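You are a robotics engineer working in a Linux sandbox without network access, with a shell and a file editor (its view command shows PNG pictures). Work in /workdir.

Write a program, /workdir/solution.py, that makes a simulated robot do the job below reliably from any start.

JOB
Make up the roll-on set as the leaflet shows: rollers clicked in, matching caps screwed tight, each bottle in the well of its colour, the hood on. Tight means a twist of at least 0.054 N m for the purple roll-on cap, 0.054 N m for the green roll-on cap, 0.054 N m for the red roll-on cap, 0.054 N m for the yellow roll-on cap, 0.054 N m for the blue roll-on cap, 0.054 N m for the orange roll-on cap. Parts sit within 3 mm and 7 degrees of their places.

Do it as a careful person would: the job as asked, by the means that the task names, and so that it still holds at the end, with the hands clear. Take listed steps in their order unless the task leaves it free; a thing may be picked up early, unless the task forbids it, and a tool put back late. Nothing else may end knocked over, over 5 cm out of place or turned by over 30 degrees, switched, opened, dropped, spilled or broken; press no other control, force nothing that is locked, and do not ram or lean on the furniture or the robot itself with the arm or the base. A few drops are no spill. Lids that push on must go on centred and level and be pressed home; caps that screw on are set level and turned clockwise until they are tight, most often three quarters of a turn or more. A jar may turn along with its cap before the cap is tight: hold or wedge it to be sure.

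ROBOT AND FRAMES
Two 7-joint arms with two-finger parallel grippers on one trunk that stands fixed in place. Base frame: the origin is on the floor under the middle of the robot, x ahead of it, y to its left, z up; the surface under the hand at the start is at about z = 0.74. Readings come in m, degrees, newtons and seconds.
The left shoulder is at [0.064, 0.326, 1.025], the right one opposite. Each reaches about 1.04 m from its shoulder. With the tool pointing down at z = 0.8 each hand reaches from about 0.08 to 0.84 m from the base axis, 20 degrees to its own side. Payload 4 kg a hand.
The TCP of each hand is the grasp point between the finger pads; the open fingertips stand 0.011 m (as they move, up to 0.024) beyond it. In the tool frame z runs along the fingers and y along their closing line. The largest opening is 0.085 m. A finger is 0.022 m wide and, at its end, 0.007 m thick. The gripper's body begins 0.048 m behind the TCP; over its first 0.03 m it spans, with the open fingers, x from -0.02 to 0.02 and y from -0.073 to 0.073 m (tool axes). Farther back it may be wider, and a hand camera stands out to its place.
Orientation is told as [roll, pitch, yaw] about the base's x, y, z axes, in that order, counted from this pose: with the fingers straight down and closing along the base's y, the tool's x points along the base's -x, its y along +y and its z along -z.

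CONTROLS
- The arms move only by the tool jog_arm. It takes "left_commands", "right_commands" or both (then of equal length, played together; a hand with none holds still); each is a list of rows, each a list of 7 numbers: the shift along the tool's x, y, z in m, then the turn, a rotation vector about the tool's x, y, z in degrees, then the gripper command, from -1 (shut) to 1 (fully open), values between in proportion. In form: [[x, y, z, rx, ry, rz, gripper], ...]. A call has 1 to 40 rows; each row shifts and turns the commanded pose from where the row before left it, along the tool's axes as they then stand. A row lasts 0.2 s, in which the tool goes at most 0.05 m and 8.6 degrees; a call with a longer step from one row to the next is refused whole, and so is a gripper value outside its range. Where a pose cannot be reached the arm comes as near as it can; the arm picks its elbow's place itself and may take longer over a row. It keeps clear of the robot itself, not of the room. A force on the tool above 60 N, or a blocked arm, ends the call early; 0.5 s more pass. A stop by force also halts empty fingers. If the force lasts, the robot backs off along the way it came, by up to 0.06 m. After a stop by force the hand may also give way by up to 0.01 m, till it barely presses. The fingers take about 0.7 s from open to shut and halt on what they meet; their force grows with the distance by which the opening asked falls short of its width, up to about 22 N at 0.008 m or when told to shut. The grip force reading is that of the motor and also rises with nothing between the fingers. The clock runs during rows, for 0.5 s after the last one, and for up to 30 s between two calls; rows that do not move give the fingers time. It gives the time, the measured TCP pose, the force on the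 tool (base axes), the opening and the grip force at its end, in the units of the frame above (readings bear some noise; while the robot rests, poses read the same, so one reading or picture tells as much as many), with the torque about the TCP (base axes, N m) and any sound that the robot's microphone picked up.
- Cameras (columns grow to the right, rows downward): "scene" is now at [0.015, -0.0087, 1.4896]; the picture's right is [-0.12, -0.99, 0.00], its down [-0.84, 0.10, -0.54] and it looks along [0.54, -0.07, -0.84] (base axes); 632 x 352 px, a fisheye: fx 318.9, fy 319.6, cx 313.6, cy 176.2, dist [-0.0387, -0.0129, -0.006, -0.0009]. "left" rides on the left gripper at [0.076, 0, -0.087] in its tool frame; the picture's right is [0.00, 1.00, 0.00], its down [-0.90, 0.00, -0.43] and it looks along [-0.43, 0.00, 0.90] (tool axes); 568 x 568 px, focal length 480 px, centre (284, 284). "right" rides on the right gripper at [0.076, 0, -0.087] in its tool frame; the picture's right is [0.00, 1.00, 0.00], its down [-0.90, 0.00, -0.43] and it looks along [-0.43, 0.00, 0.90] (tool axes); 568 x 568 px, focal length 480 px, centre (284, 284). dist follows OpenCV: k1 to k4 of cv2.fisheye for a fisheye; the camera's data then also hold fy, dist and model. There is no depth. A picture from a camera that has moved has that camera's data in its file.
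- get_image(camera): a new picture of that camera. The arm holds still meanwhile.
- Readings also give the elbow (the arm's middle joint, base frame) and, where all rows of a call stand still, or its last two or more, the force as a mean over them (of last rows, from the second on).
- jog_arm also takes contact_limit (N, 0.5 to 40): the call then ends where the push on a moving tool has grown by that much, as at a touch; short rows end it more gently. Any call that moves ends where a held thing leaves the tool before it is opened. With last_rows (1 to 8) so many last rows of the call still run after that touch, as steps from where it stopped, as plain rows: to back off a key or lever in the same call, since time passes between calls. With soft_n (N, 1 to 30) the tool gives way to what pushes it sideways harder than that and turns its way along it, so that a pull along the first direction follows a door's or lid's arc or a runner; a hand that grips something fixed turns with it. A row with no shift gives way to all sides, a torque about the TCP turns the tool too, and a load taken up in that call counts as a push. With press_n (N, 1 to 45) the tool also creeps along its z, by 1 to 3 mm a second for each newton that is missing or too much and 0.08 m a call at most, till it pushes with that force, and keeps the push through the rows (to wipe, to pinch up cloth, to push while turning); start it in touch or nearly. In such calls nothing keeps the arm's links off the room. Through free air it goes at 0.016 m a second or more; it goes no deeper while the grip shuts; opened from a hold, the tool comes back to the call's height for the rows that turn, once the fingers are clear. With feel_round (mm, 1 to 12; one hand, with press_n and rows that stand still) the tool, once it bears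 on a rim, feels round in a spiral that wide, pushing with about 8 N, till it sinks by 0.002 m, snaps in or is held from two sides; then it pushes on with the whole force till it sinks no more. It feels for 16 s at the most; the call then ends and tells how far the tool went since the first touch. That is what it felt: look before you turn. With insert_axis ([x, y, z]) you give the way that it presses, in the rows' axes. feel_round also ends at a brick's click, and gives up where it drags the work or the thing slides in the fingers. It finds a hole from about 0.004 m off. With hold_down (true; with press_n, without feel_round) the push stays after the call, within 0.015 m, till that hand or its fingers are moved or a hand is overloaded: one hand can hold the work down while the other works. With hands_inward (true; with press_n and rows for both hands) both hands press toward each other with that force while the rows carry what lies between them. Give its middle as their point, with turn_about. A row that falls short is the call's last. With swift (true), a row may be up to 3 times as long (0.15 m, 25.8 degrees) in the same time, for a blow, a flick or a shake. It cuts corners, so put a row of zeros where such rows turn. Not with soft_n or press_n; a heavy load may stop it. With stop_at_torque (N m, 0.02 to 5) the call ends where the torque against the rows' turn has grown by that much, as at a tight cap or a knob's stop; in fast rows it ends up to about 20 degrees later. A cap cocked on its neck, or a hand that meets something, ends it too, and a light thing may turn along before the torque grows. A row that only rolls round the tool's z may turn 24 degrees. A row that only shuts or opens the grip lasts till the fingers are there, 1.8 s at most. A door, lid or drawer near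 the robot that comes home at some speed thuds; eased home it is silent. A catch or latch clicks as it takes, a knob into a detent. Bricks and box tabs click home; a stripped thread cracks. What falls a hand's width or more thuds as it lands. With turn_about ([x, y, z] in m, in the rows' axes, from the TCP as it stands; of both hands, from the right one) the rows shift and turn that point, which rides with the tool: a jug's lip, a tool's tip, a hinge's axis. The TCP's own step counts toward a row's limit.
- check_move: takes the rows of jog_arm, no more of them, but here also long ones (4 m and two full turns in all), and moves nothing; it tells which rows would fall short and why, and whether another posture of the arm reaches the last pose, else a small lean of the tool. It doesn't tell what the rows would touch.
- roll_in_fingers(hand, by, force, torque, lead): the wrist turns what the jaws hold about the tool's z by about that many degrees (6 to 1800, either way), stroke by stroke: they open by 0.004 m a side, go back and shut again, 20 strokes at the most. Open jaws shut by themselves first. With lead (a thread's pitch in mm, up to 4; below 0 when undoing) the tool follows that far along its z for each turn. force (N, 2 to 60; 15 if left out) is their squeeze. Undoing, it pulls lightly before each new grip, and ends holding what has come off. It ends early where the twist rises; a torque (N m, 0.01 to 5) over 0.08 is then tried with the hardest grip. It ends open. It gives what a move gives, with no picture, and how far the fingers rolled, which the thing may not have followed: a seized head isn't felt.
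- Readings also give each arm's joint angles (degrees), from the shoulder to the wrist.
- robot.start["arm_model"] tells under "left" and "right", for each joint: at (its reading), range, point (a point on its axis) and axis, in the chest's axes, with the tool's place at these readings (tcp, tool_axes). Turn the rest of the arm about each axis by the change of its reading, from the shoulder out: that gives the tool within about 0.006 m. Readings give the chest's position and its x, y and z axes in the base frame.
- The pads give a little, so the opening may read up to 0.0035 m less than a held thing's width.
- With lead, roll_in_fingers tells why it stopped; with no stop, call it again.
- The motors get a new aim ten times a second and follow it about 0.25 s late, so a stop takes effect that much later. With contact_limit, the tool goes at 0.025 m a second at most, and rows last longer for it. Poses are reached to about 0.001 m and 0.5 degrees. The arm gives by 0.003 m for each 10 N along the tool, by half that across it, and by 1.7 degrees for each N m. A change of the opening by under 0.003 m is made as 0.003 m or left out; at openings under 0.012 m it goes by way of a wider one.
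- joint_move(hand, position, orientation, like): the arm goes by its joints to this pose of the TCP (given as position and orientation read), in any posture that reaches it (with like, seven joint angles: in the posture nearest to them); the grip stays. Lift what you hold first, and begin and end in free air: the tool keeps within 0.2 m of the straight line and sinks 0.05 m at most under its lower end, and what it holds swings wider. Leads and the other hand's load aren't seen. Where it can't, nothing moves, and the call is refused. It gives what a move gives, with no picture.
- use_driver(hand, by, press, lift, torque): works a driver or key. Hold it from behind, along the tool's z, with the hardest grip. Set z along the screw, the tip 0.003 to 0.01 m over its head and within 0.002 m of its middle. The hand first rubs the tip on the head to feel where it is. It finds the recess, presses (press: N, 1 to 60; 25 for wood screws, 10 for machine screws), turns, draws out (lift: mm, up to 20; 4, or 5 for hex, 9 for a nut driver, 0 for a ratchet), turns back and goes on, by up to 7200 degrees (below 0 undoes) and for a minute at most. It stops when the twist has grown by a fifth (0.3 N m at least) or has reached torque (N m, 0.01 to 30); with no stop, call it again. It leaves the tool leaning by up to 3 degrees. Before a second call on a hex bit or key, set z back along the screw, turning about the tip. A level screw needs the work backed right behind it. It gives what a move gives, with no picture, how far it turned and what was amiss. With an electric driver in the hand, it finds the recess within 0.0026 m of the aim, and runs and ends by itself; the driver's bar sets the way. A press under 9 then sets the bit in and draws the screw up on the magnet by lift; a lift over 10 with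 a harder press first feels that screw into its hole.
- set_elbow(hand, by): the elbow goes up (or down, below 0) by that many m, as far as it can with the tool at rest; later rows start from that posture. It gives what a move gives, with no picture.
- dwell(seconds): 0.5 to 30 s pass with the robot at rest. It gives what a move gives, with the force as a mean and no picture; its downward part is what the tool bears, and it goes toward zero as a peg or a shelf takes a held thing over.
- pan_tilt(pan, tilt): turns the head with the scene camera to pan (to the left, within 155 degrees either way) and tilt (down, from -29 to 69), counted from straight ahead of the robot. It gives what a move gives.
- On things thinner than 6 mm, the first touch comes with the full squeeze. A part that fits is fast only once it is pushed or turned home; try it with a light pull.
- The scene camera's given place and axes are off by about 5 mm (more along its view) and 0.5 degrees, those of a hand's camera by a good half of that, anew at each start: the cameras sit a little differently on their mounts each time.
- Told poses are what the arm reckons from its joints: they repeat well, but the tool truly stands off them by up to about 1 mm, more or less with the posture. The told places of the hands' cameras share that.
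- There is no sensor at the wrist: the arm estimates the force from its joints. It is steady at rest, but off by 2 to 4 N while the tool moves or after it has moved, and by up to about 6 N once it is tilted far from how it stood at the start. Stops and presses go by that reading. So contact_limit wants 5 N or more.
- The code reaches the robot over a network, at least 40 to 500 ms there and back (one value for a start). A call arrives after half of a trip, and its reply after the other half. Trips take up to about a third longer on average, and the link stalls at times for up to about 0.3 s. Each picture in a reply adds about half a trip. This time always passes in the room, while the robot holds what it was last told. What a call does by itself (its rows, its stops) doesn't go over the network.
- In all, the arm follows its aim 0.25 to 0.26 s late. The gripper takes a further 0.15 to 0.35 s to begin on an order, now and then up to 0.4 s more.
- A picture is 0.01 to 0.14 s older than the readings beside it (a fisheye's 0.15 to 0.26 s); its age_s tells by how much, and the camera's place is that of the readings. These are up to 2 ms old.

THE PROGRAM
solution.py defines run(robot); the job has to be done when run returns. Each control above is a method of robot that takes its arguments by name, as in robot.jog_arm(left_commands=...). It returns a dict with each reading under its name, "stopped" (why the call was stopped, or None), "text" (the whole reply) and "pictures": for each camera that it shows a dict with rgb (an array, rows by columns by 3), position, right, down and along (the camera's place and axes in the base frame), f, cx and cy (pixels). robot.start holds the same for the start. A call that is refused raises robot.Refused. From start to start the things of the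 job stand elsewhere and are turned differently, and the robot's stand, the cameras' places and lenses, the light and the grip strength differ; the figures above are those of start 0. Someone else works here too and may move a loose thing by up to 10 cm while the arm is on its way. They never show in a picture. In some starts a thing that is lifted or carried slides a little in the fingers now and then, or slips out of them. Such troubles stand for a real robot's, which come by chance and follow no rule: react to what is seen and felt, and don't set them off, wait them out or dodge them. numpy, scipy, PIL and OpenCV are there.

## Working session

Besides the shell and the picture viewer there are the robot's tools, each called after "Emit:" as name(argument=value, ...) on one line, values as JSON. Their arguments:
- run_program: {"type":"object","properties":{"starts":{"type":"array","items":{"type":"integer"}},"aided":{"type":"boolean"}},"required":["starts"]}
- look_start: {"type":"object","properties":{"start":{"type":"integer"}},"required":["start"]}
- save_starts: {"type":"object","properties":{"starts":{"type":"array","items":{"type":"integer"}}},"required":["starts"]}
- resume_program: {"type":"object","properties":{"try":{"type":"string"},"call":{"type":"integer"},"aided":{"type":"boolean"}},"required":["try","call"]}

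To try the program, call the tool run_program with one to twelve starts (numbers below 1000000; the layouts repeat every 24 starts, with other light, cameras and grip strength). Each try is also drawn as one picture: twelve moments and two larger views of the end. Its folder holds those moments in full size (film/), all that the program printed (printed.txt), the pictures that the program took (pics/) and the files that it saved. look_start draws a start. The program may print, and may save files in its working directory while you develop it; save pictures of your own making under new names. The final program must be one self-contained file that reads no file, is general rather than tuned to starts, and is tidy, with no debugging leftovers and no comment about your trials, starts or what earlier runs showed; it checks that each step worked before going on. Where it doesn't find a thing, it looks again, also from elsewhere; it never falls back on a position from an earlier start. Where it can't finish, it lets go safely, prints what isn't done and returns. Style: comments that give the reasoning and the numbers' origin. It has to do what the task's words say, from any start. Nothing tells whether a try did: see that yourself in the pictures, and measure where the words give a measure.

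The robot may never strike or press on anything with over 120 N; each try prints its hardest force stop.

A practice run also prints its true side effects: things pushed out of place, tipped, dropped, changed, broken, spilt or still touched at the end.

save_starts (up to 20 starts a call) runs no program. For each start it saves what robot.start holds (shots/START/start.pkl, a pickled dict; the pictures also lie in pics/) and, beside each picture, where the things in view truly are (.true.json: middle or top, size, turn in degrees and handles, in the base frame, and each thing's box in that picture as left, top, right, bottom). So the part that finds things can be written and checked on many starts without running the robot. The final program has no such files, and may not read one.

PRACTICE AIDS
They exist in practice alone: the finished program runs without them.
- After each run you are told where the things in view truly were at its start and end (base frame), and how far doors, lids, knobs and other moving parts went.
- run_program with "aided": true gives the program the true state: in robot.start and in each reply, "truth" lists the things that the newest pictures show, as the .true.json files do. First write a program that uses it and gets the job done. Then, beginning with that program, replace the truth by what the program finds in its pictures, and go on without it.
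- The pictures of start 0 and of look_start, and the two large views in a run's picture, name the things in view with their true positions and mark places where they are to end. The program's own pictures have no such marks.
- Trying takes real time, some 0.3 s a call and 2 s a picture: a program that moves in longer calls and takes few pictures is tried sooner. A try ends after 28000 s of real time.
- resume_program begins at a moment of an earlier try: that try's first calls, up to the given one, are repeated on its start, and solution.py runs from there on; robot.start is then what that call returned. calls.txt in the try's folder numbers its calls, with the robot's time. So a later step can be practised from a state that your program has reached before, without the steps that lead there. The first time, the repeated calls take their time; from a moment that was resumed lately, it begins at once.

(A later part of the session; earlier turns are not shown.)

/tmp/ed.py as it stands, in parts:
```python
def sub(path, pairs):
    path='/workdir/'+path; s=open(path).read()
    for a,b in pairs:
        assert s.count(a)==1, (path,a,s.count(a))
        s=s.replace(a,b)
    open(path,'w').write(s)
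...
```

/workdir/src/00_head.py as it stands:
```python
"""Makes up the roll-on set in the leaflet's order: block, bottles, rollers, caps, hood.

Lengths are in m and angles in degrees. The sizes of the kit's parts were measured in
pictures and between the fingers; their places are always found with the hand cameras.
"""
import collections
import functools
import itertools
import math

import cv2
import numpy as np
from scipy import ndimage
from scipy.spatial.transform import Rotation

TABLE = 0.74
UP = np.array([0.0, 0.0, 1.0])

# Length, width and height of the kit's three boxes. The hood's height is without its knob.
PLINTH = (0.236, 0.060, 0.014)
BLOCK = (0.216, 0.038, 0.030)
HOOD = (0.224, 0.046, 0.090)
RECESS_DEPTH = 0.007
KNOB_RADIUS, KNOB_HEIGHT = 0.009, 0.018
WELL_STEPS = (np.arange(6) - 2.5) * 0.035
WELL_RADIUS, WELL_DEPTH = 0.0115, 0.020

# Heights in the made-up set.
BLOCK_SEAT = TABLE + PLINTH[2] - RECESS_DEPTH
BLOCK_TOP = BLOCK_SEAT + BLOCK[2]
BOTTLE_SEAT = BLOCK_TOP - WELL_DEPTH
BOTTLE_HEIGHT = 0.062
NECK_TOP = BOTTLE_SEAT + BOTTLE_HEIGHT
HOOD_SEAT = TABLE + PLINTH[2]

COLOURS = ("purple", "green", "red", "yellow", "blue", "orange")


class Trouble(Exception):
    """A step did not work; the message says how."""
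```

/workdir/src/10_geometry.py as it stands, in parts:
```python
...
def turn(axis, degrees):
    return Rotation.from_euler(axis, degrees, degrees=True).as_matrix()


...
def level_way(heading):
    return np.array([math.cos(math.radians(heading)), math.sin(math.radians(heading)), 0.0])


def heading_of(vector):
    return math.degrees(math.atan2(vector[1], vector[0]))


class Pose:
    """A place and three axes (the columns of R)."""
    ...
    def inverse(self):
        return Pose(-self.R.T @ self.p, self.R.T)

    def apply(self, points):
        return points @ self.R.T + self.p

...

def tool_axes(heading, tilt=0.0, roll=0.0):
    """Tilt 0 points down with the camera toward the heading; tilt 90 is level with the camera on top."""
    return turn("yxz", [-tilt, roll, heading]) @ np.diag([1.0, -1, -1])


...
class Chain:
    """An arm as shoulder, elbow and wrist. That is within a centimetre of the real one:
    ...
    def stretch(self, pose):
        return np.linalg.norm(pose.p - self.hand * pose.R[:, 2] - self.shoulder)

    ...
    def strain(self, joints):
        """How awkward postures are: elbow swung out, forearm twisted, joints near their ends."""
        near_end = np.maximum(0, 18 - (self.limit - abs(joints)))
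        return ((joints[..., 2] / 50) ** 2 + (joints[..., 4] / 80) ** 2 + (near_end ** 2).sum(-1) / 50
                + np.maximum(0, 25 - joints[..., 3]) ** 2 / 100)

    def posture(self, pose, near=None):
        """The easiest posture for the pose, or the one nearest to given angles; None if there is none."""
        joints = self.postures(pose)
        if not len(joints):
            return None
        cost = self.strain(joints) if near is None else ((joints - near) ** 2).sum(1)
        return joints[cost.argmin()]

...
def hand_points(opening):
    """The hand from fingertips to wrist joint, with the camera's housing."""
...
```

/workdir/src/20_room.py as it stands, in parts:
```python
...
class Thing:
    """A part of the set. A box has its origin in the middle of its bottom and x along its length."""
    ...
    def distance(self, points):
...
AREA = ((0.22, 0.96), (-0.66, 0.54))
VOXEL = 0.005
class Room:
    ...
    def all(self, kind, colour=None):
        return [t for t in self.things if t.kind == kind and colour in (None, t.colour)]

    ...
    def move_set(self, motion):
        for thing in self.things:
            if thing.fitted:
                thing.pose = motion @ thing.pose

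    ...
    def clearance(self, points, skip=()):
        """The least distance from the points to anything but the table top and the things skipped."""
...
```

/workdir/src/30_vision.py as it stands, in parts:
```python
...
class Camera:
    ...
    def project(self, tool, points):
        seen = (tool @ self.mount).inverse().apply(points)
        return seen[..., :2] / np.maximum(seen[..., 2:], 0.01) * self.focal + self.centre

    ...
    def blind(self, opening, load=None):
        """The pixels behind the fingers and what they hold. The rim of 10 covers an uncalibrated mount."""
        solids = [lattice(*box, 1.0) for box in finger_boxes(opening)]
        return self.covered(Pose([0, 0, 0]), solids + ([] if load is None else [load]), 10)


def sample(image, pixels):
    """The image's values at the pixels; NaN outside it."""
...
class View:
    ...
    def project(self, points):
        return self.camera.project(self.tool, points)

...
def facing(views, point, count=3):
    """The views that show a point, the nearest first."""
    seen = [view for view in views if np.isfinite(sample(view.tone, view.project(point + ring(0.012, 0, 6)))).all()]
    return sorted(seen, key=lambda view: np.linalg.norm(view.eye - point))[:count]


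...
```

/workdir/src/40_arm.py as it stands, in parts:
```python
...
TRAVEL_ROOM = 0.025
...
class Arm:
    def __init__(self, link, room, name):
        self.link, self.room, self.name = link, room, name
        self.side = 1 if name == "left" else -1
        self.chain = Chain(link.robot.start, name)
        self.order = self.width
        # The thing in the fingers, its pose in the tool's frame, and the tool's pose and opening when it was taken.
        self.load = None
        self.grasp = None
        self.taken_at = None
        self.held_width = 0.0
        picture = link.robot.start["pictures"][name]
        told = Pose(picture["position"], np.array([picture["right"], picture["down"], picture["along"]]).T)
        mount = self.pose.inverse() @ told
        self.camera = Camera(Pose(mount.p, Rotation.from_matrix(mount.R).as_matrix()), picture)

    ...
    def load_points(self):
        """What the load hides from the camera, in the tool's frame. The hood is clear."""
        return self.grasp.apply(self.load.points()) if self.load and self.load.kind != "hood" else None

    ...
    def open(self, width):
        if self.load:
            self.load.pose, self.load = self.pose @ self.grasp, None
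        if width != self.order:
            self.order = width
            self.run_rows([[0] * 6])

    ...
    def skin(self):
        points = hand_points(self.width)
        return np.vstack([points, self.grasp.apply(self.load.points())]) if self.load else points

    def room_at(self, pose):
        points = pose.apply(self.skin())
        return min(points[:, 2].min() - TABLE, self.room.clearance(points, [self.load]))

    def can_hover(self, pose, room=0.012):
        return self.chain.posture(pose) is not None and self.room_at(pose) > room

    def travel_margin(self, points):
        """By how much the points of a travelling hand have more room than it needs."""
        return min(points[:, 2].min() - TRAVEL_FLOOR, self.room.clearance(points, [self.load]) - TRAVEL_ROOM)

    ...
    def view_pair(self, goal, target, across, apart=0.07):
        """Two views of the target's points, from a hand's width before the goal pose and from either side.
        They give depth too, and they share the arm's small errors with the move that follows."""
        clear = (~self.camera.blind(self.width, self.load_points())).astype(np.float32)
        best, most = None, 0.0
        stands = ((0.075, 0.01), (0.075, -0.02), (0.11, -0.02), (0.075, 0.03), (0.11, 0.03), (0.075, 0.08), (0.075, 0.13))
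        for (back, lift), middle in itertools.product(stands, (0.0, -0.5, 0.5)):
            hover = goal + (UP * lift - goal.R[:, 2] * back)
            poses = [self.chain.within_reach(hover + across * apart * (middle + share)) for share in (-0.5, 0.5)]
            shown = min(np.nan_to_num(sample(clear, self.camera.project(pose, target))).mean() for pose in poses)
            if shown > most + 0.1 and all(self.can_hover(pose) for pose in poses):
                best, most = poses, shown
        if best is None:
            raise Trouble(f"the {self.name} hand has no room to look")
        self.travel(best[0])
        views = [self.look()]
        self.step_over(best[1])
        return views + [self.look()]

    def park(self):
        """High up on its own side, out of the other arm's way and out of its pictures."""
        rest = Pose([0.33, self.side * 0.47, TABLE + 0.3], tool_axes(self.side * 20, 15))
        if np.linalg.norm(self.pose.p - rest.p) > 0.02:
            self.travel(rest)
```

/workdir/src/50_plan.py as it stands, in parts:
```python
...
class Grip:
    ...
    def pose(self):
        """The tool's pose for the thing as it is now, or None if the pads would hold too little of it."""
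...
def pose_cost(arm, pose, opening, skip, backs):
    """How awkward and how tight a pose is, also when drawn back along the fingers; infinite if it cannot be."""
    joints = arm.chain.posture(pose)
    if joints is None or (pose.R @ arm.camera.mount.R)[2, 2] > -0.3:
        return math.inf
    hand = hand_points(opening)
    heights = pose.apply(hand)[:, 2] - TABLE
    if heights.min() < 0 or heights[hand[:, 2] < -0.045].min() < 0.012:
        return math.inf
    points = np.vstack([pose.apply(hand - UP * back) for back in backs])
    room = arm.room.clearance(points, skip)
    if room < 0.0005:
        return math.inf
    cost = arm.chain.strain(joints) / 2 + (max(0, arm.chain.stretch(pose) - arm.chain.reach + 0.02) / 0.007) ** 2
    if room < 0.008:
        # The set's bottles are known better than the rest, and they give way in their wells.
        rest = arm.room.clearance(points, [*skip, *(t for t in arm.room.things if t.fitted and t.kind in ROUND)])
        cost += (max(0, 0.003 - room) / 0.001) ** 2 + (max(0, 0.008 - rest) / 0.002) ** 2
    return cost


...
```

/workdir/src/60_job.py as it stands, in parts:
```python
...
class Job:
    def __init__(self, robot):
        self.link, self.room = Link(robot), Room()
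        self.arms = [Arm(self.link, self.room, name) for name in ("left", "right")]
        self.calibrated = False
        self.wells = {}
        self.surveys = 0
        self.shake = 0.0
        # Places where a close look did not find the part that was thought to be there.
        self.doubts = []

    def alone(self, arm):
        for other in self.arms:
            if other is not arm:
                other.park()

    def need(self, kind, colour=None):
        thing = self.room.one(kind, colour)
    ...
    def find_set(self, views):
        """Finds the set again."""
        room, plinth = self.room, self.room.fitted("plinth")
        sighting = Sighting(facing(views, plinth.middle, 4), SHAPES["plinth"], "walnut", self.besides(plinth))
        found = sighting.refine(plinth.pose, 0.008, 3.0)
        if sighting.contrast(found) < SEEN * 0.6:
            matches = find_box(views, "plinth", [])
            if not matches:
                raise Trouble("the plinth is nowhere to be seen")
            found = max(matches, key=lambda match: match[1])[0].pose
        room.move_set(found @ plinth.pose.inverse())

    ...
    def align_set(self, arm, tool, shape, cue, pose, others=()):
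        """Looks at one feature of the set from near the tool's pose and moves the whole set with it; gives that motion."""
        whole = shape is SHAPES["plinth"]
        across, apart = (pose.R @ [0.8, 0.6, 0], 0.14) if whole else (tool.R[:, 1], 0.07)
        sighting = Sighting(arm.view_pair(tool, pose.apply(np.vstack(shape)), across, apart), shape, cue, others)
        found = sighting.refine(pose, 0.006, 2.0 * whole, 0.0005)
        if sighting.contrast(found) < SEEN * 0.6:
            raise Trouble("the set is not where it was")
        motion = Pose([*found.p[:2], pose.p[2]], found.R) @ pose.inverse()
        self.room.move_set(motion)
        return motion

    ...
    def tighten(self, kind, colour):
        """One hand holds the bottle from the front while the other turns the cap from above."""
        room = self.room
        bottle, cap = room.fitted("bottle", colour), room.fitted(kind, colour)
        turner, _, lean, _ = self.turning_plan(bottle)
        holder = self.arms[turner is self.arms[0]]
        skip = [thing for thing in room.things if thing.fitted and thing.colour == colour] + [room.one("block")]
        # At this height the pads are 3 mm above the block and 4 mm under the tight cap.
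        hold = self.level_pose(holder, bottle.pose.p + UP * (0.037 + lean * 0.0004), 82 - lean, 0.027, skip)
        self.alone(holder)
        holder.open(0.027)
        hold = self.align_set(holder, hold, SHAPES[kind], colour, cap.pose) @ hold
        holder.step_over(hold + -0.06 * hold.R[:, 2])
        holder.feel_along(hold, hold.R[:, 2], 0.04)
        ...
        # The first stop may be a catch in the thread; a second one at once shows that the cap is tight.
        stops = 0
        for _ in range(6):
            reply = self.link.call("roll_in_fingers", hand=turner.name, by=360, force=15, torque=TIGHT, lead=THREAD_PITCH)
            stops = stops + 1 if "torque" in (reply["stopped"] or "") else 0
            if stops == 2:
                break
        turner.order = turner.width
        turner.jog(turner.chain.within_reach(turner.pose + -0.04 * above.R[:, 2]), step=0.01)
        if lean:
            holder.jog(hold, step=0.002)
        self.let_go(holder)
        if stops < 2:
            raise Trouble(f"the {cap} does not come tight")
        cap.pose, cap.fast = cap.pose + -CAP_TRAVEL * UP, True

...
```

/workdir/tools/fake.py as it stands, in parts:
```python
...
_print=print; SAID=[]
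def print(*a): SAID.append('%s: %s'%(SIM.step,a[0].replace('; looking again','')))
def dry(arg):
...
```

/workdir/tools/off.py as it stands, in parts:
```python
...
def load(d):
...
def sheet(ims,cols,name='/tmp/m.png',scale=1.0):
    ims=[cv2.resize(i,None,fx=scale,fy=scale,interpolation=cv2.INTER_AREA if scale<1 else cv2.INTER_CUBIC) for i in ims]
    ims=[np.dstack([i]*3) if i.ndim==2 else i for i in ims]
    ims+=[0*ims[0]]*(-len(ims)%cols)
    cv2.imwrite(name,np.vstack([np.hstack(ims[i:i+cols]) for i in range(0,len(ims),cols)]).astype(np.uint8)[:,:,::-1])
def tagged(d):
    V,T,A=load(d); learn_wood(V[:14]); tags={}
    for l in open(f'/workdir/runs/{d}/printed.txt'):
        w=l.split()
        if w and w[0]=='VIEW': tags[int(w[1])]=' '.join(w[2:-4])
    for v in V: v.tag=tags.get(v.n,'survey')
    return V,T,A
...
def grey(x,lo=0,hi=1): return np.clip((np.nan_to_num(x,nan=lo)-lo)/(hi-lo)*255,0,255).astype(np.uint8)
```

```bash
cd /workdir; cat tools/dev.py tools/off.py tools/mk.sh tools/n.sh /tmp/ed.py; ls; ls tries 2>/dev/null | tail -20
```

```text
# ======================= development wrapper (never part of the final file)
import pickle as _pk, time as _tm, traceback as _tb, sys as _sys
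np.set_printoptions(precision=1, suppress=True, linewidth=200)
_run = run; _T0 = _tm.time()
def _truth(r):
    T = (r.get('truth') if isinstance(r, dict) else None) or []
    return T['things'] if isinstance(T, dict) else T
class _Rec:
    def __init__(s, robot):
        s._r = robot; s.Refused = robot.Refused; s.start = robot.start; s.n = 0; s.log = open('log.pkl', 'wb'); s.truth = []; s.t = 0
        _pk.dump(('start', {}, robot.start), s.log)
    def __getattr__(s, name):
        def f(**k):
            s.n += 1
            try: r = getattr(s._r, name)(**k)
            except s.Refused as e:
                _pk.dump((name, k, str(e)), s.log); raise
            _pk.dump((name, k, r), s.log); s.log.flush()
            if name == 'get_image': s.truth = _truth(r)
            s.t = r.get('t', s.t)
            heard = [l for l in r['text'].split('\n') if 'heard' in l]
            if r.get('stopped') or heard:
                h = k.get('hand') or ('left' if 'left_commands' in k else 'right')
                _note('     [%d %s] %s %s z=%.4f F=%s %s' % (s.n, name, (r.get('stopped') or '')[:90], heard or '', r[h + '_position'][2], r[h + '_wrist_force'], r.get('fingers rolled', '')))
            return r
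        return f
_NOTES = None
def _note(text):
    global _NOTES
    _NOTES = _NOTES or open('notes.txt', 'w')
    _NOTES.write(text + '\n'); _NOTES.flush()
_KEY = {'block': 'well block', 'roller': 'insert', 'cap': 'roll-on cap', 'bottle': 'roll-on bottle', 'hood': 'display hood', 'plinth': 'plinth'}
def _err(thing, pose=None):
    t = Thing(thing.kind, pose or thing.pose)
    c = [x for x in REC.truth if _KEY[t.kind] in x['name']]
    if not c: return ''
    x = min(c, key=lambda x: np.linalg.norm(x['centre'] - t.middle))
    e = 1000 * (t.middle - x['centre'])
    return 'err %s' % e + (' yaw %.1f' % (wrap(2 * (t.pose.yaw - x['yaw'])) / 2) if t.kind in BOXES else ' h %.0f' % wrap(heading_of(t.pose.R[:, 2]) - x['yaw']) if t.lies and t.kind == 'cap' else '') + ' tilt %s' % x.get('tilt')
def _hook(cls, name, after=None, before=None):
    f = getattr(cls, name)
    def g(self, *a, **k):
        if before: before(self, *a, **k)
        r = f(self, *a, **k)
        if after: after(self, r, *a, **k)
        return r
    g.__name__ = name
    setattr(cls, name, g)
for _n in ('fit', 'press', 'tighten', 'survey'):
    if hasattr(Job, _n): _hook(Job, _n, before=lambda s, *a, _n=_n, **k: _note('%s %s  (call %d, t=%.0f, real %.0f, cpu %.0f)' % (_n, ' '.join(map(str, a[:2])), REC.n, REC.t, _tm.time() - _T0, _tm.process_time())))
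_hook(Job, 'take_stock', lambda s, r, *a: _note('  stock ' + ', '.join('%s(%.3f,%.3f%s)' % (t, *t.middle[:2], 'L' * int(t.lies)) for t in s.room.things if not t.fitted)))
_hook(Job, 'pick_up', before=lambda s, p: _note('  plan%s %s (%.3f,%.3f) %s %s cost %.1f' % (' ASIDE (%.2f,%.2f)' % tuple(p.goal.p[:2]) if p.aside else '', p.thing, *p.thing.middle[:2], p.arm.name, (p.grip.turned, p.grip.tilt, p.grip.roll), p.cost)))
_hook(Arm, 'feel_table', lambda s, r: _note('  table [%d] %.1f (vision %.1f)' % (REC.n, 1000 * (r - TABLE), _LAST[0])))
_LAST = [0]
_hook(Job, 'locate', lambda s, r, t, v: _LAST.__setitem__(0, 1000 * (t.pose.p[2] - TABLE - ROUND[t.kind][0] * t.lies) if t.kind in ROUND else 0))
_hook(Job, 'locate', lambda s, r, t, v: _note('  locate [%d] %s contrast %.2f %s' % (REC.n, t, sight_of(v, t, s.room.things).contrast(t.pose), _err(t))))
_VP = []; _missed = Job.missed
_oel = open_end_lead
def open_end_lead(views, cap):
    r = _oel(views, cap)
    if len(views) < 3: _note('  lead %.2f' % r)
    return r
_hook(Arm, 'view_pair', lambda s, r, *a: _VP.__setitem__(slice(None), r))
def _al(s, r, arm, tool, shape, cue, pose, others=()):
    p = r @ pose; kind = 'plinth' if shape is SHAPES['plinth'] else 'bottle' if shape is NECK else 'cap' if shape is SHAPES['cap'] else None
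    _note('  align [%d] moved %s yaw %.2f contrast %.2f %s' % (REC.n, 1000 * (p.p - pose.p)[:2], r.yaw, Sighting(_VP, shape, cue, others).contrast(p), _err(Thing(kind, p)) if kind else _err(s.room.one('block'))))
_hook(Job, 'align_set', _al)
def _lk(s, r, at_load=False):
    if at_load and s.load:
        sg = sight_of([r], s.load, []); e = SLIDING @ s.grasp; f = sg.refine(e, 0.004, 10.0); d = SLIDING.inverse() @ f
        _note('  inhand [%d] w=%.4f c0 %.2f c %.2f shift %s spin %.1f | %s' % (REC.n, s.width, sg.contrast(e), sg.contrast(f), 1000 * (d.apply(sg.middle) - s.grasp.apply(sg.middle)), wrap(heading_of((f.R @ e.R.T)[:, 0])), _err(s.load, s.pose @ s.grasp)))
_hook(Arm, 'look', _lk)
_hook(Job, 'missed', before=lambda s, v: _note('  missed %s' % [str(t) for t in _missed(s, v)]))
_hook(Job, 'lower', before=lambda s, arm, *a: arm.load.kind == 'cap' or arm.look(at_load=True))
_hook(Job, 'lower', lambda s, r, arm, goal, *a: _note('  lowered [%d] %s' % (REC.n, 1000 * (arm.pose.p - (goal @ arm.grasp.inverse()).p))))
_ti = Trouble.__init__
def _tr(self, *a): _note('  !! [%d] %s' % (REC.n, a[0])); _ti(self, *a)
Trouble.__init__ = _tr
def _state(job):
    return dict(things=job.room.things, foreign=job.room.foreign, table=job.room.table, wells=job.wells, cams=[(a.camera.mount.p, a.camera.mount.R, a.camera.wood) for a in job.arms])
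def _save(job, *a, **k):
    st = _state(job); st['things'] = [dict(t.__dict__, pose=(t.pose.p, t.pose.R)) for t in st['things']]
    if _save.last is not st['foreign']: _save.last = st['foreign']; _save.n = REC.n; np.save('foreign%d.npy' % REC.n, st['foreign'].astype(np.float16))
    st['foreign'] = 'foreign%d.npy' % _save.n
    _pk.dump(st, open('state%d.pkl' % REC.n, 'wb'))
_save.last = None
for _n in ('fit', 'press', 'tighten'): _hook(Job, _n, before=_save)
def _restore(job, path):
    st = _pk.load(open(path, 'rb')); room = job.room
    for d in st['things']:
        t = Thing(d['kind'], None); t.__dict__.update(d); t.pose = Pose(*d['pose']); room.things.append(t)
    room.foreign = np.load(path.rsplit('/', 1)[0] + '/' + st['foreign']).astype(np.float32); room.table = st['table']; job.wells = st['wells']; job.calibrated = True
    for a, (p, R, w) in zip(job.arms, st['cams']): a.camera.mount = Pose(p, R); a.camera.wood = w
_SAID = []
_print = print
def print(*a): _SAID.append(' '.join(map(str, a))); _note('  > ' + _SAID[-1])
def run(robot):
    global REC
    REC = _Rec(robot)
    try: _run(REC)
    except Exception: _note(_tb.format_exc()); _print(_tb.format_exc()[-200:])
    _print('calls', REC.n, '|', ' | '.join([x[:40] for x in _SAID if 'not done' not in x][:6] + [x for x in _SAID if 'not done' in x][:1]))

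import pickle,glob,sys,time,os
for _f in sorted(glob.glob('/workdir/src/*.py')): exec(compile(open(_f).read(),_f,'exec'))
np.set_printoptions(precision=4,suppress=True,linewidth=190)
def readlog(d):
    out=[]
    with open(f'/workdir/runs/{d}/log.pkl','rb') as f:
        while True:
            try: out.append(pickle.load(f))
            except (EOFError,pickle.UnpicklingError): return out
class FakeRobot:
    class Refused(Exception): pass
    def __init__(s,start): s.start=start
def truth_list(r):
    T=(r.get('truth') if isinstance(r,dict) else None) or []
    return T['things'] if isinstance(T,dict) else T
def load(d):
    L=readlog(d); link=Link(FakeRobot(L[0][2])); room=Room(); arms={n:Arm(link,room,n) for n in ('left','right')}
    views=[]; truth={}
    for i,(name,k,r) in enumerate(L):
        if isinstance(r,str): continue
        if 'left_position' in r: link.readings=r
        for t in truth_list(r): truth[(t['name'],)+(tuple(t['centre']) if 'insert' in t['name'] else ())]=t
        if name=='get_image' and k['camera']!='scene':
            a=arms[k['camera']]; v=View(r['pictures'][a.name]['rgb'],a.camera,a.pose,a.width); v.arm=a.name; v.rgb=r["pictures"][a.name]["rgb"]; v.n=i; v.truth=truth_list(r); v.width=a.width; views.append(v)
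    return views,list(truth.values()),arms
def sheet(ims,cols,name='/tmp/m.png',scale=1.0):
    ims=[cv2.resize(i,None,fx=scale,fy=scale,interpolation=cv2.INTER_AREA if scale<1 else cv2.INTER_CUBIC) for i in ims]
    ims=[np.dstack([i]*3) if i.ndim==2 else i for i in ims]
    ims+=[0*ims[0]]*(-len(ims)%cols)
    cv2.imwrite(name,np.vstack([np.hstack(ims[i:i+cols]) for i in range(0,len(ims),cols)]).astype(np.uint8)[:,:,::-1])
def tagged(d):
    V,T,A=load(d); learn_wood(V[:14]); tags={}
    for l in open(f'/workdir/runs/{d}/printed.txt'):
        w=l.split()
        if w and w[0]=='VIEW': tags[int(w[1])]=' '.join(w[2:-4])
    for v in V: v.tag=tags.get(v.n,'survey')
    return V,T,A
def tpose(T,key):
    t=[t for t in T if key in t['name']][0]; return standing(t['centre'][0],t['centre'][1],TABLE,t['yaw'])
def draw(v,shape,pose,im=None,col=(255,0,255)):
    im=v.rgb.copy() if im is None else im
    pts,_=outline(v,shape,pose)
    for u in np.round(v.project(pose.apply(pts))).astype(int)[::2]:
        if 0<=u[0]<568 and 0<=u[1]<568: im[u[1],u[0]]=col
    return im
def calibrated(d):
    V,T,A=tagged(d)
    for n,a in A.items():
        t=tpose(T,'block'); calibrate(a.camera,[v for v in V if v.tag=='block' and v.arm==n]+facing([v for v in V[:14] if v.arm==n],t.p,2),t)
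    return V,T,A
def restore(d,n):
    """job as it was at call n (state saved at or before it); readings at call n"""
    L=readlog(d); job=Job(FakeRobot(L[0][2]))
    ks=sorted(int(f.split('state')[1][:-4]) for f in glob.glob(f'/workdir/runs/{d}/state*.pkl')); k=max([k for k in ks if k<=n] or ks[:1])
    st=pickle.load(open(f'/workdir/runs/{d}/state{k}.pkl','rb')); room=job.room
    for dd in st['things']:
        t=Thing(dd['kind'],None); t.__dict__.update(dd); t.pose=Pose(*dd['pose']); room.things.append(t)
    room.foreign=np.load(f'/workdir/runs/{d}/'+st['foreign']).astype(np.float32); room.table=st['table']; job.wells=st['wells']; job.calibrated=True
    for a,(p,R,w) in zip(job.arms,st['cams']): a.camera.mount=Pose(p,R); a.camera.wood=w
    job.L=L; at(job,n); return job
def at(job,n):
    for name,k,r in job.L[:n+1][::-1]:
        if not isinstance(r,str) and 'left_position' in r: job.link.readings=r; return
def view(job,n,load=None,at_load=False):
    while job.L[n][0]!='get_image': n-=1
    at(job,n); name,k,r=job.L[n]; a=job.arms[k['camera']=='right']; rgb=r['pictures'][a.name]['rgb']
    v=View(rgb,a.camera,SLIDING if at_load else a.pose,a.width,load); v.rgb=rgb; v.n=n; v.truth=truth_list(r); v.arm=a; v.width=a.width; return v
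def views_before(job,n,count):
    out=[]
    while len(out)<count: out.append(view(job,n)); n=out[-1].n-1
    return out[::-1]
def grey(x,lo=0,hi=1): return np.clip((np.nan_to_num(x,nan=lo)-lo)/(hi-lo)*255,0,255).astype(np.uint8)
#!/bin/bash
cd /workdir; cat src/*.py tools/dev.py > solution.py; python -m py_compile solution.py && echo built; date
#!/bin/bash
# n.sh RUN [grep -v pattern]
grep -v "stock${2:+\|$2}" /workdir/runs/$1/notes.txt | sed 's/stopped in row \([0-9]*\) (\(.\)[a-z]* hand): the force on the tool changed by as much as was asked; the[ a-z]*/touch r\1 /; s/  */ /g; s/\[ /[/g' | cut -c1-150
def sub(path, pairs):
    path='/workdir/'+path; s=open(path).read()
    for a,b in pairs:
        assert s.count(a)==1, (path,a,s.count(a))
        s=s.replace(a,b)
    open(path,'w').write(s)
def between(path, a, b, new):
    path='/workdir/'+path; s=open(path).read(); i=s.index(a); j=s.index(b,i+1) if b else len(s)
    open(path,'w').write(s[:i]+new+s[j:])
__pycache__
pics
runs
shots
solution.py
src
start0
tools
```

```bash
cd /workdir; cat > /tmp/e1.py <<'E'
exec(open('/tmp/ed.py').read())
sub('src/10_geometry.py',[('''def tool_axes(heading''','''def level_motion(before, after):
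    """The shift and turn on the table that take one pose to another."""
    R = turn("z", heading_of((after.R @ before.R.T)[:, 0]))
    return Pose((after.p - R @ before.p) * [1, 1, 0], R)


def tool_axes(heading''')])
sub('src/60_job.py',[('room.move_set(found @ plinth.pose.inverse())','room.move_set(level_motion(plinth.pose, found))'),
('motion = Pose([*found.p[:2], pose.p[2]], found.R) @ pose.inverse()','motion = level_motion(pose, found)')])
E
python /tmp/e1.py; export OMP_NUM_THREADS=1; (python tools/fake.py 0 1 2 3 4 5 > /tmp/f1.txt 2>&1 &  python tools/fake.py 6 7 8 9 10 11 > /tmp/f2.txt 2>&1; wait); cat /tmp/f1.txt /tmp/f2.txt | cut -c1-420
```

```text
0 set(0.64,0.03) FAIL 56s 740 aside: roller> worst 4.9 fit roller yellow | arms 0.209 fit roller purple  ['fit roller orange: no hand can bring the roller to its place']
1 set(0.70,-0.08) OK 61s 993 aside: hood>orange ca> worst 10.1 fit cap orange | arms -0.004 tighten green {'unreach fit hood None step_over': 1} 
2 set(0.68,-0.04) OK 44s 933 aside:  worst 8.9 fit roller orange | arms 0.001 tighten red  
3 set(0.64,-0.08) OK 72s 1174 aside: roller> worst 8.7 fit roller blue | arms 0.001 tighten orange  ['fit cap blue: the right hand has no room to look', 'fit cap orange: the right hand has no room to look']
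4 set(0.60,-0.09) OK 62s 1055 aside: roller>roller> worst 9.7 fit roller orange | arms -0.031 fit hood None {'unreach fit roller blue step_over': 1} ['fit cap blue: the right hand has no room to look']
5 set(0.63,0.00) OK 64s 993 aside: roller>red cap> worst 5.5 fit cap red | arms -0.013 tighten yellow  
6 set(0.73,-0.07) FAIL 44s 1062 aside: roller> worst 9.8 fit roller orange | arms -0.042 tighten green  ['tighten red: the left hand does not get at the set']
7 set(0.62,0.01) FAIL 79s 1103 aside: roller>hood>roller> worst 8.8 fit roller red | arms 0.108 fit roller green  ['fit roller green: the left hand has no room to look', 'fit roller orange: no hand can bring the roller to its place']
8 set(0.69,0.02) OK 57s 994 aside: hood>roller> worst 5.3 fit roller orange | arms 0.000 tighten blue {'unreach fit hood None step_over': 1, 'unreach fit hood None creep': 3} 
9 set(0.63,-0.16) OK 109s 1299 aside: hood>roller>roller> worst 8.4 fit roller orange | arms 0.001 fit hood None {'unreach fit cap yellow step_over': 1} ['fit cap red: the right hand has no room to look', 'fit cap yellow: the right hand has no room to look', 'fit cap blue: the right hand has no room to look']
10 set(0.62,-0.09) OK 59s 940 aside: roller> worst 8.4 fit roller orange | arms 0.002 fit hood None {'unreach fit roller orange step_over': 1} 
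11 set(0.67,-0.12) OK 37s 992 aside:  worst 6.7 fit roller orange | arms 0.001 fit hood None {'unreach fit cap red step_over': 1} ['fit cap orange: the right hand has no room to look']
```

View /workdir/start0/pics/000_scene.png

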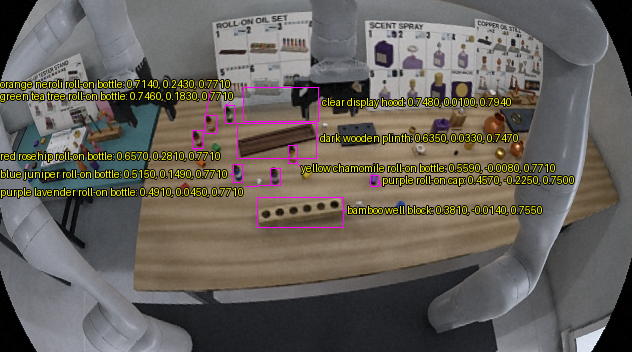

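```bash
cd /workdir; cat > /tmp/nook.py <<'E'
exec(open('/workdir/tools/off.py').read())
ims=[]
for k,p in ((0,(0.783,-0.237)),(7,(0.76,-0.07))):
    V,T,A=tagged('015_start%d'%k); p=np.array([*p,TABLE+0.007])
    vs=facing(V[:14],p,3)
    for v in vs[:2]:
        im=v.rgb.copy(); u=v.project(p).astype(int); cv2.circle(im,tuple(u),20,(255,0,255),1); ims.append(im)
    things,foreign,table,start=pickle.load(open('/tmp/room%d.pkl'%k,'rb'))
    h=(foreign<0).sum(2)*5
    i,j=((p[:2]-[AREA[0][0],AREA[1][0]])/VOXEL).astype(int)
    print([ (kind,q.round(3)) for kind,c,q,R in things if np.linalg.norm(q[:2]-p[:2])<0.12])
    print(h[i-4:i+14,j-12:j+13][::-1,::-1])
sheet(ims,2,scale=0.9)
E
python /tmp/nook.py
```

```text
[('roller', array([ 0.766, -0.154,  0.747])), ('roller', array([ 0.783, -0.234,  0.747]))]
[[145 145 145 145 145 145 145 145 145 145 145 145 145 145 145 145 145 270 270 270 270 270 270 270 270]
 [135 135 135 135 135 135 135 135 135 135 135 135 135 135 135 135 135 270 270 270 270 270 270 270 270]
 [120 120 120 120 120 120 120 120 120 120 120 120 120 120 120 120 120 270 270 270 270 270 270 270 270]
 [105 105 105 105 105 105 105 105 105 105 105 105 105 105 105 105 105 270 270 270 270 270 270 270 270]
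 [ 90  90  90  90  90  90  90  90  90  90  90  90  90  90  90  90  90 270 270 270 270 270 270 270 270]
 [ 80  80  80  80  80  80  80  80  80  80  80  80  80  80  80  80  80 270 270 270 270 270 270 270 270]
 [ 65  65  65  65  65  65  65  65  65  65  65  65  65  65  65  65  65 270 270 270 270 270 270 270 270]
 [ 50  50  50  50  50  50  50  50  50  50  50  50  50  50  50  50  50 255 255 255 255 255 255 255 255]
 [ 35  35  35  35  35  35  35  35  35  35  35  35  35  35  35  35  35 245 245 245 245 245 245 245 245]
 [ 25  25  25  25  25  25  25  25  25  25  25  25  25  25  25  25  25 230 230 230 230 230 230 230 230]
 [  0   0   0   0   0   0   0   0   0   0   0   0   0   0   0   0   0 215 215 215 215 215 215 215 215]
 [  0   0   0   0   0   0   0   0   0   0   0   0   0   0   0   0   0 200 200 200 200 200 200 200 200]
 [  0   0   0   0   0   0   0   0   0   0   0   0   0   0   0   0   0 190 190 190 190 190 190 190 190]
 [  0   0   0   0   0   0   0   0   0   0   0   0   0   0   0   0   0 175 175 175 175 175 175 175 175]
 [  0   0   0   0   0   0   0   0   0   0   0   0   0   0   0   0   0 160 160 160 160 160 160 160 160]
 [  0   0   0   0   0   0   0   0   0   0   0   0   0   0   0   0   0 145 145 145 145 145 145 145 145]
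 [  0   0   0   0   0   0   0   0   0   0   0   0   0   0   0   0   0 135 135 135 135 135 135 135 135]
 [  0   0   0   0   0   0   0   0   0   0   0   0   0   0   0   0   0 120 120 120 120 120 120 120 120]]
[('roller', array([ 0.757, -0.149,  0.747])), ('roller', array([ 0.691, -0.011,  0.747])), ('roller', array([ 0.754, -0.07 ,  0.747]))]
[[ 50  50  50  50  50  50  50  50  50  50  50  50  50  50  50  50  50  50  50  50  50  80  80  80  80]
 [ 35  35  35  35  35  35  35  35  35  35  35  35  35  35  35  35  35  35  35  35  35  65  65  65  65]
 [ 25  25  25  25  25  25  25  25  25  25  25  25  25  25  25  25  25  25  25  25  25  50  50  50  50]
 [  0   0   0   0   0   0   0   0   0   0   0   0   0   0   0   0   0   0   0   0   0  35  35  35  35]
 [  0   0   0   0   0   0   0   0   0   0   0   0   0   0   0   0   0   0   0   0   0  25  25  25  25]
 [  0   0   0   0   0   0   0   0   0   0   0   0   0   0   0   0   0   0   0   0   0 105 105 105 105]
 [  0   0   0   0   0   0   0   0   0   0   0   0   0   0   0   0   0   0   0   0   0   0   0   0   0]
 [  0   0   0   0   0   0   0   0   0   0   0   0   0   0   0   0   0   0   0   0   0   0   0   0   0]
 [  0   0   0   0   0   0   0   0   0   0   0   0   0   0   0   0   0   0   0   0   0   0   0   0   0]
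 [  0   0   0   0   0   0   0   0   0   0   0   0   0   0   0   0   0   0   0   0   0   0   0   0   0]
 [  0   0   0   0   0   0   0   0   0   0   0   0   0   0   0   0   0   0   0   0   0   0   0   0   0]
 [  0   0   0   0   0   0   0   0   0   0   0   0   0   0   0   0   0   0   0   0   0   0   0   0   0]
 [  0   0   0   0   0   0   0   0   0   0   0   0   0   0   0   0   0   0   0   0   0   0   0   0   0]
 [  0   0   0   0   0   0   0   0   0   0   0   0   0   0   0   0   0   0   0   0   0   0   0   0   0]
 [  0   0   0   0   0   0   0   0   0   0   0   0   0   0   0   0   0   0   0   0   0   0   0   0   0]
 [  0   0   0   0   0   0   0   0   0   0   0   0   0   0   0   0   0   0   0   0   0   0   0   0   0]
 [  0   0   0   0   0   0   0   0   0   0   0   0   0   0   0   0   0   0   0   0   0   0   0   0   0]
 [  0   0   0   0   0   0   0   0   0   0   0   0   0   0   0   0   0   0   0   0   0   0   0   0   0]]
```

View /tmp/m.png

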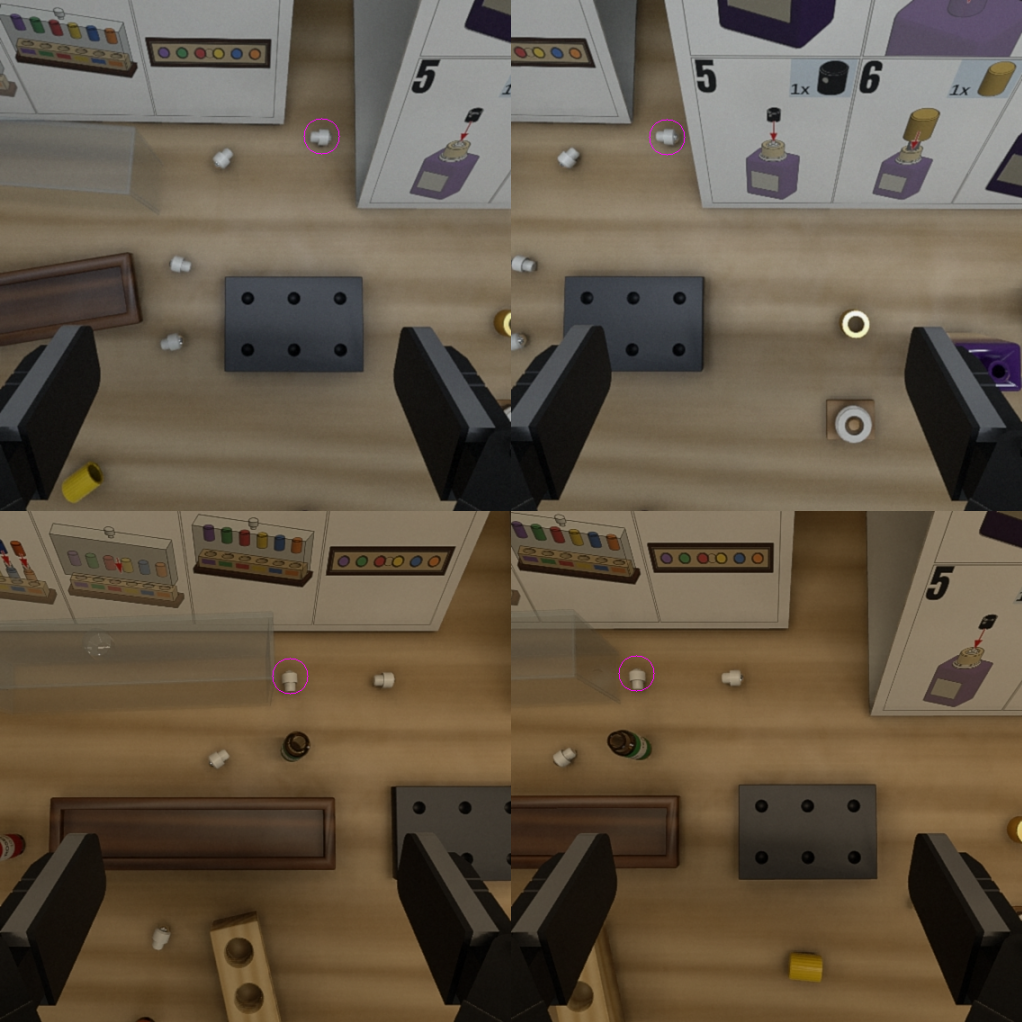

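```bash
cd /workdir; cat > /tmp/d1.py <<'E'
import sys; A=sys.argv[1:]; sys.argv=sys.argv[:1]
exec(open('/workdir/tools/fake.py').read())
_vp=Arm.view_pair
def vp(s,goal,target,across,apart=0.07):
    try: return _vp(s,goal,target,across,apart)
    except Trouble as e:
        if 'room to look' in str(e):
            _print(SIM.step,s.name,goal.p,'z',goal.R[:,2],'joints',s.chain.posture(goal),'stretch',s.chain.stretch(goal))
            clear = (~s.camera.blind(s.width, s.load_points())).astype(np.float32)
            for back,lift in ((0.075,0.01),(0.075,0.03),(0.05,0.01),(0.05,0.03),(0.035,0.03),(0.075,0.08)):
                hover = goal + (UP * lift - goal.R[:, 2] * back)
                _print('  ',back,lift,[('P' if s.chain.posture(hover+across*a) is not None else '-')+'%.0f/%.1f'%(1000*s.room_at(hover+across*a),np.nan_to_num(sample(clear, s.camera.project(hover+across*a, target))).mean()) for a in (-0.07,-0.035,0,0.035,0.07)])
            raise SystemExit
        raise
Arm.view_pair=vp
for a in A:
    try: dry(a)
    except SystemExit: pass
E
export OMP_NUM_THREADS=1; (python /tmp/d1.py 3 4 7 > /tmp/f1.txt 2>&1 &  python /tmp/d1.py 9 11 > /tmp/f2.txt 2>&1; wait); cat /tmp/f1.txt /tmp/f2.txt | cut -c1-220; python - <<'E'
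exec(open('/workdir/tools/off.py').read())
import pickle
st=pickle.load(open('/tmp/room0.pkl','rb'))[3]; c=Chain(st,'left'); print(c.shoulder,c.upper,c.fore,c.hand,c.limit)
E
```

```text
fit cap blue right [ 0.6342 -0.1388  0.8489] z [ 0.9602  0.1866 -0.2079] joints [ 25.7101  62.2358   0.     129.7045 -14.382  -89.5602  -3.0115] stretch 0.32695767124600644
   0.075 0.01 ['P56/1.0', '-56/0.3', '-62/0.0', '-62/0.2', '-70/1.0']
   0.075 0.03 ['P65/0.9', '-65/0.0', '-73/0.0', '-73/0.0', '-80/0.8']
   0.05 0.01 ['P32/0.7', 'P32/0.0', 'P38/0.0', '-38/0.0', '-47/0.8']
   0.05 0.03 ['P43/0.1', 'P43/0.0', '-51/0.0', '-52/0.0', '-59/0.1']
   0.035 0.03 ['P32/0.0', 'P32/0.0', 'P40/0.2', 'P41/0.0', 'P48/0.0']
   0.075 0.08 ['-102/0.0', '-102/0.0', '-107/0.1', '-111/0.0', '-116/0.0']
fit cap blue right [ 0.5897 -0.1391  0.8489] z [ 0.9776  0.0341 -0.2079] joints [ 36.8097  62.9646  -2.0962 132.6846 -35.3396 -91.8175  -7.5912] stretch 0.31067383752380234
   0.075 0.01 ['P56/1.0', 'P56/0.2', '-62/0.0', '-62/0.2', '-70/1.0']
   0.075 0.03 ['P65/0.8', 'P65/0.0', '-73/0.0', '-73/0.0', '-80/0.8']
   0.05 0.01 ['P32/0.7', 'P32/0.0', '-38/0.0', '-38/0.0', '-47/0.7']
   0.05 0.03 ['P43/0.0', 'P43/0.0', '-51/0.0', '-52/0.0', '-59/0.0']
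   0.035 0.03 ['P32/0.0', 'P32/0.0', 'P40/0.2', '-41/0.0', '-48/0.0']
   0.075 0.08 ['P102/0.0', '-102/0.0', '-107/0.2', '-111/0.0', '-116/0.0']
fit roller green left [0.6054 0.066  0.84  ] z [ 0.9775 -0.1724 -0.1219] joints [ 37.7882  67.7723  -3.9294 124.7452 -29.6387 -95.6387  -2.9705] stretch 0.3537478548015788
   0.075 0.01 ['-63/1.0', 'P37/0.6', 'P30/0.5', 'P10/0.6', 'P11/1.0']
   0.075 0.03 ['-70/1.0', '-52/0.0', 'P44/0.0', 'P29/0.0', 'P28/1.0']
   0.05 0.01 ['P41/0.9', 'P31/0.2', 'P25/0.0', 'P10/0.2', 'P12/0.9']
   0.05 0.03 ['-49/0.1', 'P39/0.0', 'P39/0.0', 'P26/0.0', 'P25/0.1']
   0.035 0.03 ['P39/0.0', 'P27/0.0', 'P37/0.1', 'P23/0.0', 'P22/0.0']
   0.075 0.08 ['-100/0.0', '-95/0.0', '-86/0.2', 'P76/0.0', 'P75/0.0']
fit cap red right [ 0.608  -0.1424  0.8489] z [ 0.9768  0.0512 -0.2079] joints [ 33.2712  62.5519  -2.1121 131.0214 -30.9253 -90.5821  -5.4176] stretch 0.3197533035433436
   0.075 0.01 ['P56/1.0', 'P56/0.2', '-62/0.0', '-62/0.2', '-62/1.0']
   0.075 0.03 ['P65/0.8', 'P65/0.0', '-73/0.0', '-73/0.0', '-73/0.8']
   0.05 0.01 ['P32/0.7', 'P32/0.0', 'P38/0.0', '-38/0.0', '-38/0.7']
   0.05 0.03 ['P43/0.0', 'P43/0.0', '-51/0.0', '-52/0.0', '-52/0.0']
   0.035 0.03 ['P32/0.0', 'P32/0.0', 'P40/0.2', '-41/0.0', '-41/0.0']
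   0.075 0.08 ['P102/0.0', '-102/0.0', '-107/0.2', '-111/0.0', '-111/0.0']
fit cap orange right [ 0.6503 -0.2095  0.8489] z [ 0.9768 -0.0512 -0.2079] joints [ 23.6688  61.9062  -2.1396 127.7334 -27.478  -87.4026  -2.8051] stretch 0.337626547369512
   0.075 0.01 ['P30/1.0', 'P40/0.3', 'P49/0.0', '-65/0.2', '-75/1.0']
   0.075 0.03 ['P47/0.9', 'P56/0.0', '-67/0.0', '-80/0.0', '-88/0.9']
   0.05 0.01 ['P28/0.8', 'P32/0.0', 'P38/0.0', 'P47/0.0', '-57/0.8']
   0.05 0.03 ['P43/0.1', 'P43/0.0', 'P51/0.0', '-59/0.0', '-72/0.1']
   0.035 0.03 ['P32/0.0', 'P32/0.0', 'P40/0.2', 'P48/0.0', '-66/0.0']
   0.075 0.08 ['P95/0.0', 'P102/0.0', '-107/0.1', '-116/0.0', '-126/0.0']
[0.0602 0.33   1.0247] 0.42079426089242233 0.3144956120520603 0.3095002584813137 [175. 126. 175. 145. 175. 117. 175.]
```

```bash
cd /workdir; cat > /tmp/e2.py <<'E'
exec(open('/tmp/ed.py').read())
sub('src/00_head.py',[('from scipy.spatial.transform','from scipy.spatial import cKDTree\nfrom scipy.spatial.transform')])
sub('src/40_arm.py',[
('''        self.chain = Chain(link.robot.start, name)
''','''        self.chain = Chain(link.robot.start, name)
        self.other = None
'''),
('''    def room_at(self, pose):
        points = pose.apply(self.skin())
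        return min(points[:, 2].min() - TABLE, self.room.clearance(points, [self.load]))
''','''    def clearance(self, points):
        """The least distance from points of this hand to the things in the room and to the other hand."""
        other = self.other.pose.apply(self.other.skin())
        near = points[((points > other.min(0) - 0.05) & (points < other.max(0) + 0.05)).all(1)]
        return cKDTree(other).query(near)[0].min(initial=self.room.clearance(points, [self.load]))

    def room_at(self, pose):
        points = pose.apply(self.skin())
        return min(points[:, 2].min() - TABLE, self.clearance(points))
'''),
('self.room.clearance(points, [self.load]) - TRAVEL_ROOM)','self.clearance(points) - TRAVEL_ROOM)'),
('''        for (back, lift), middle in itertools.product(stands, (0.0, -0.5, 0.5)):
            hover = goal + (UP * lift - goal.R[:, 2] * back)
''','''        for swing, (back, lift), middle in itertools.product((0, 15, -15), stands, (0.0, -0.5, 0.5)):
            hover = Pose(goal.p + UP * lift - goal.R[:, 2] * back, turn("z", swing) @ goal.R)
'''),
('''            if shown > most + 0.1 and all(self.can_hover(pose) for pose in poses):
                best, most = poses, shown
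''','''            # A swing of the wrist is only for an arm that cannot fold any further.
            worth = shown * (0.5 if swing else 1)
            if worth > most + 0.1 and all(self.can_hover(pose) for pose in poses):
                best, most = poses, worth
'''),
])
sub('src/50_plan.py',[('''    cost = arm.chain.strain(joints) / 2 + (max(0, arm.chain.stretch(pose) - arm.chain.reach + 0.02) / 0.007) ** 2
''','''    # The arm is to keep some stretch in hand, and some fold for drawing back.
    stretch = arm.chain.stretch(pose)
    cost = (arm.chain.strain(joints) / 2 + (max(0, stretch - arm.chain.reach + 0.02) / 0.007) ** 2
            + (max(0, 0.35 - stretch) / 0.025) ** 2)
''')])
sub('src/60_job.py',[('''        self.calibrated = False
        self.wells''','''        self.arms[0].other, self.arms[1].other = self.arms[::-1]
        self.calibrated = False
        self.wells'''),
('''    def alone(self, arm):
        for other in self.arms:
            if other is not arm:
                other.park()

''',''),
('holder = self.arms[turner is self.arms[0]]','holder = turner.other'),
('''-0.04 * above.R[:, 2]), step=0.01)
''','''-0.04 * above.R[:, 2]), step=0.01)
        turner.park()
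'''),
])
import re
p='/workdir/src/60_job.py'; s=open(p).read(); s=re.sub(r'self\.alone\(([\w.]+)\)',r'\1.other.park()',s); open(p,'w').write(s)
E
python /tmp/e2.py; cat > /tmp/d2.py <<'E'
import sys; A=sys.argv[1:]; sys.argv=sys.argv[:1]
exec(open('/workdir/tools/fake.py').read())
_lp=Job.level_pose
def lp(s,arm,point,tilt,opening,skip):
    try: return _lp(s,arm,point,tilt,opening,skip)
    except Trouble as e:
        _print(SIM.step,arm.name,point,tilt)
        for h in range(-40,41,10):
            pose=Pose(point - level_way(h) * 0.017, tool_axes(h, tilt)); pts=pose.apply(hand_points(opening))
            _print(h,arm.chain.posture(pose) is not None,'%.4f'%s.room.clearance(pts,s.room.things),sorted([(round(float(t.distance(pts).min()),4),str(t)) for t in s.room.things if t not in skip])[:3])
        raise SystemExit
Job.level_pose=lp
for a in A:
    try: dry(a)
    except SystemExit: pass
E
export OMP_NUM_THREADS=1; (python /tmp/d2.py 6 1 > /tmp/f1.txt 2>&1 &  python tools/fake.py 9 4 > /tmp/f2.txt 2>&1; wait); cat /tmp/f1.txt /tmp/f2.txt | cut -c1-320
```

```text
tighten red left [ 0.7343 -0.0495  0.7956] 78
-40 True -0.0014 [(-0.0091, 'green bottle'), (-0.0025, 'green cap'), (-0.0011, 'purple bottle')]
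-30 True 0.0055 [(-0.0069, 'green bottle'), (-0.0002, 'green cap'), (0.0023, 'green roller')]
-20 True 0.0022 [(-0.0044, 'green bottle'), (0.0013, 'green cap'), (0.0019, 'yellow bottle')]
-10 True 0.0032 [(-0.0022, 'green bottle'), (0.0029, 'green cap'), (0.0031, 'yellow bottle')]
0 True 0.0036 [(0.0011, 'yellow bottle'), (0.002, 'green bottle'), (0.0036, 'green cap')]
10 True -0.0025 [(-0.0028, 'yellow bottle'), (0.0029, 'green bottle'), (0.0054, 'yellow roller')]
20 True 0.0039 [(-0.0048, 'yellow bottle'), (0.0019, 'green bottle'), (0.0038, 'yellow roller')]
30 True 0.0165 [(-0.0074, 'yellow bottle'), (0.0011, 'yellow cap'), (0.0023, 'yellow roller')]
40 False 0.0296 [(-0.0089, 'yellow bottle'), (-0.0031, 'yellow cap'), (-0.0027, 'blue bottle')]
1 set(0.70,-0.08) OK 97s 999 aside: hood>orange ca> worst 10.1 fit cap orange | arms 0.023 tighten purple {'unreach fit hood None step_over': 1} 
9 set(0.63,-0.16) OK 157s 1009 aside: hood>roller>roller> worst 8.4 fit roller orange | arms 0.025 tighten purple {'unreach fit cap yellow step_over': 1} 
4 set(0.60,-0.09) OK 91s 988 aside: roller>roller> worst 9.7 fit roller orange | arms 0.025 tighten purple {'unreach fit roller blue step_over': 1} 
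```

```bash
cd /workdir; cat > /tmp/hm.py <<'E'
exec(open('/workdir/tools/off.py').read())
ims=[]
for k in range(12):
    things,foreign,table,start=pickle.load(open('/tmp/room%d.pkl'%k,'rb'))
    h=(foreign<0).sum(2)*5.0
    im=cv2.applyColorMap(grey(np.sqrt(h),0,12),cv2.COLORMAP_VIRIDIS)[:,:,::-1].copy(); im[h==0]=(230,230,230); im=cv2.resize(im,None,fx=2,fy=2,interpolation=cv2.INTER_NEAREST)
    for kind,c,p,R in things:
        t=Thing(kind,Pose(p,R),c); q=((t.pose.apply(t.points())[:,:2]-[AREA[0][0],AREA[1][0]])/VOXEL*2)[:,::-1]
        cv2.polylines(im,[cv2.convexHull(q.astype(np.int32))],True,(255,0,0),1)
    im=np.ascontiguousarray(im[::-1,::-1]); cv2.putText(im,str(k),(5,280),0,0.7,(0,0,0),2); ims.append(im)
sheet(ims,3,scale=0.95)
E
python /tmp/hm.py
```

```text
(no output)
```

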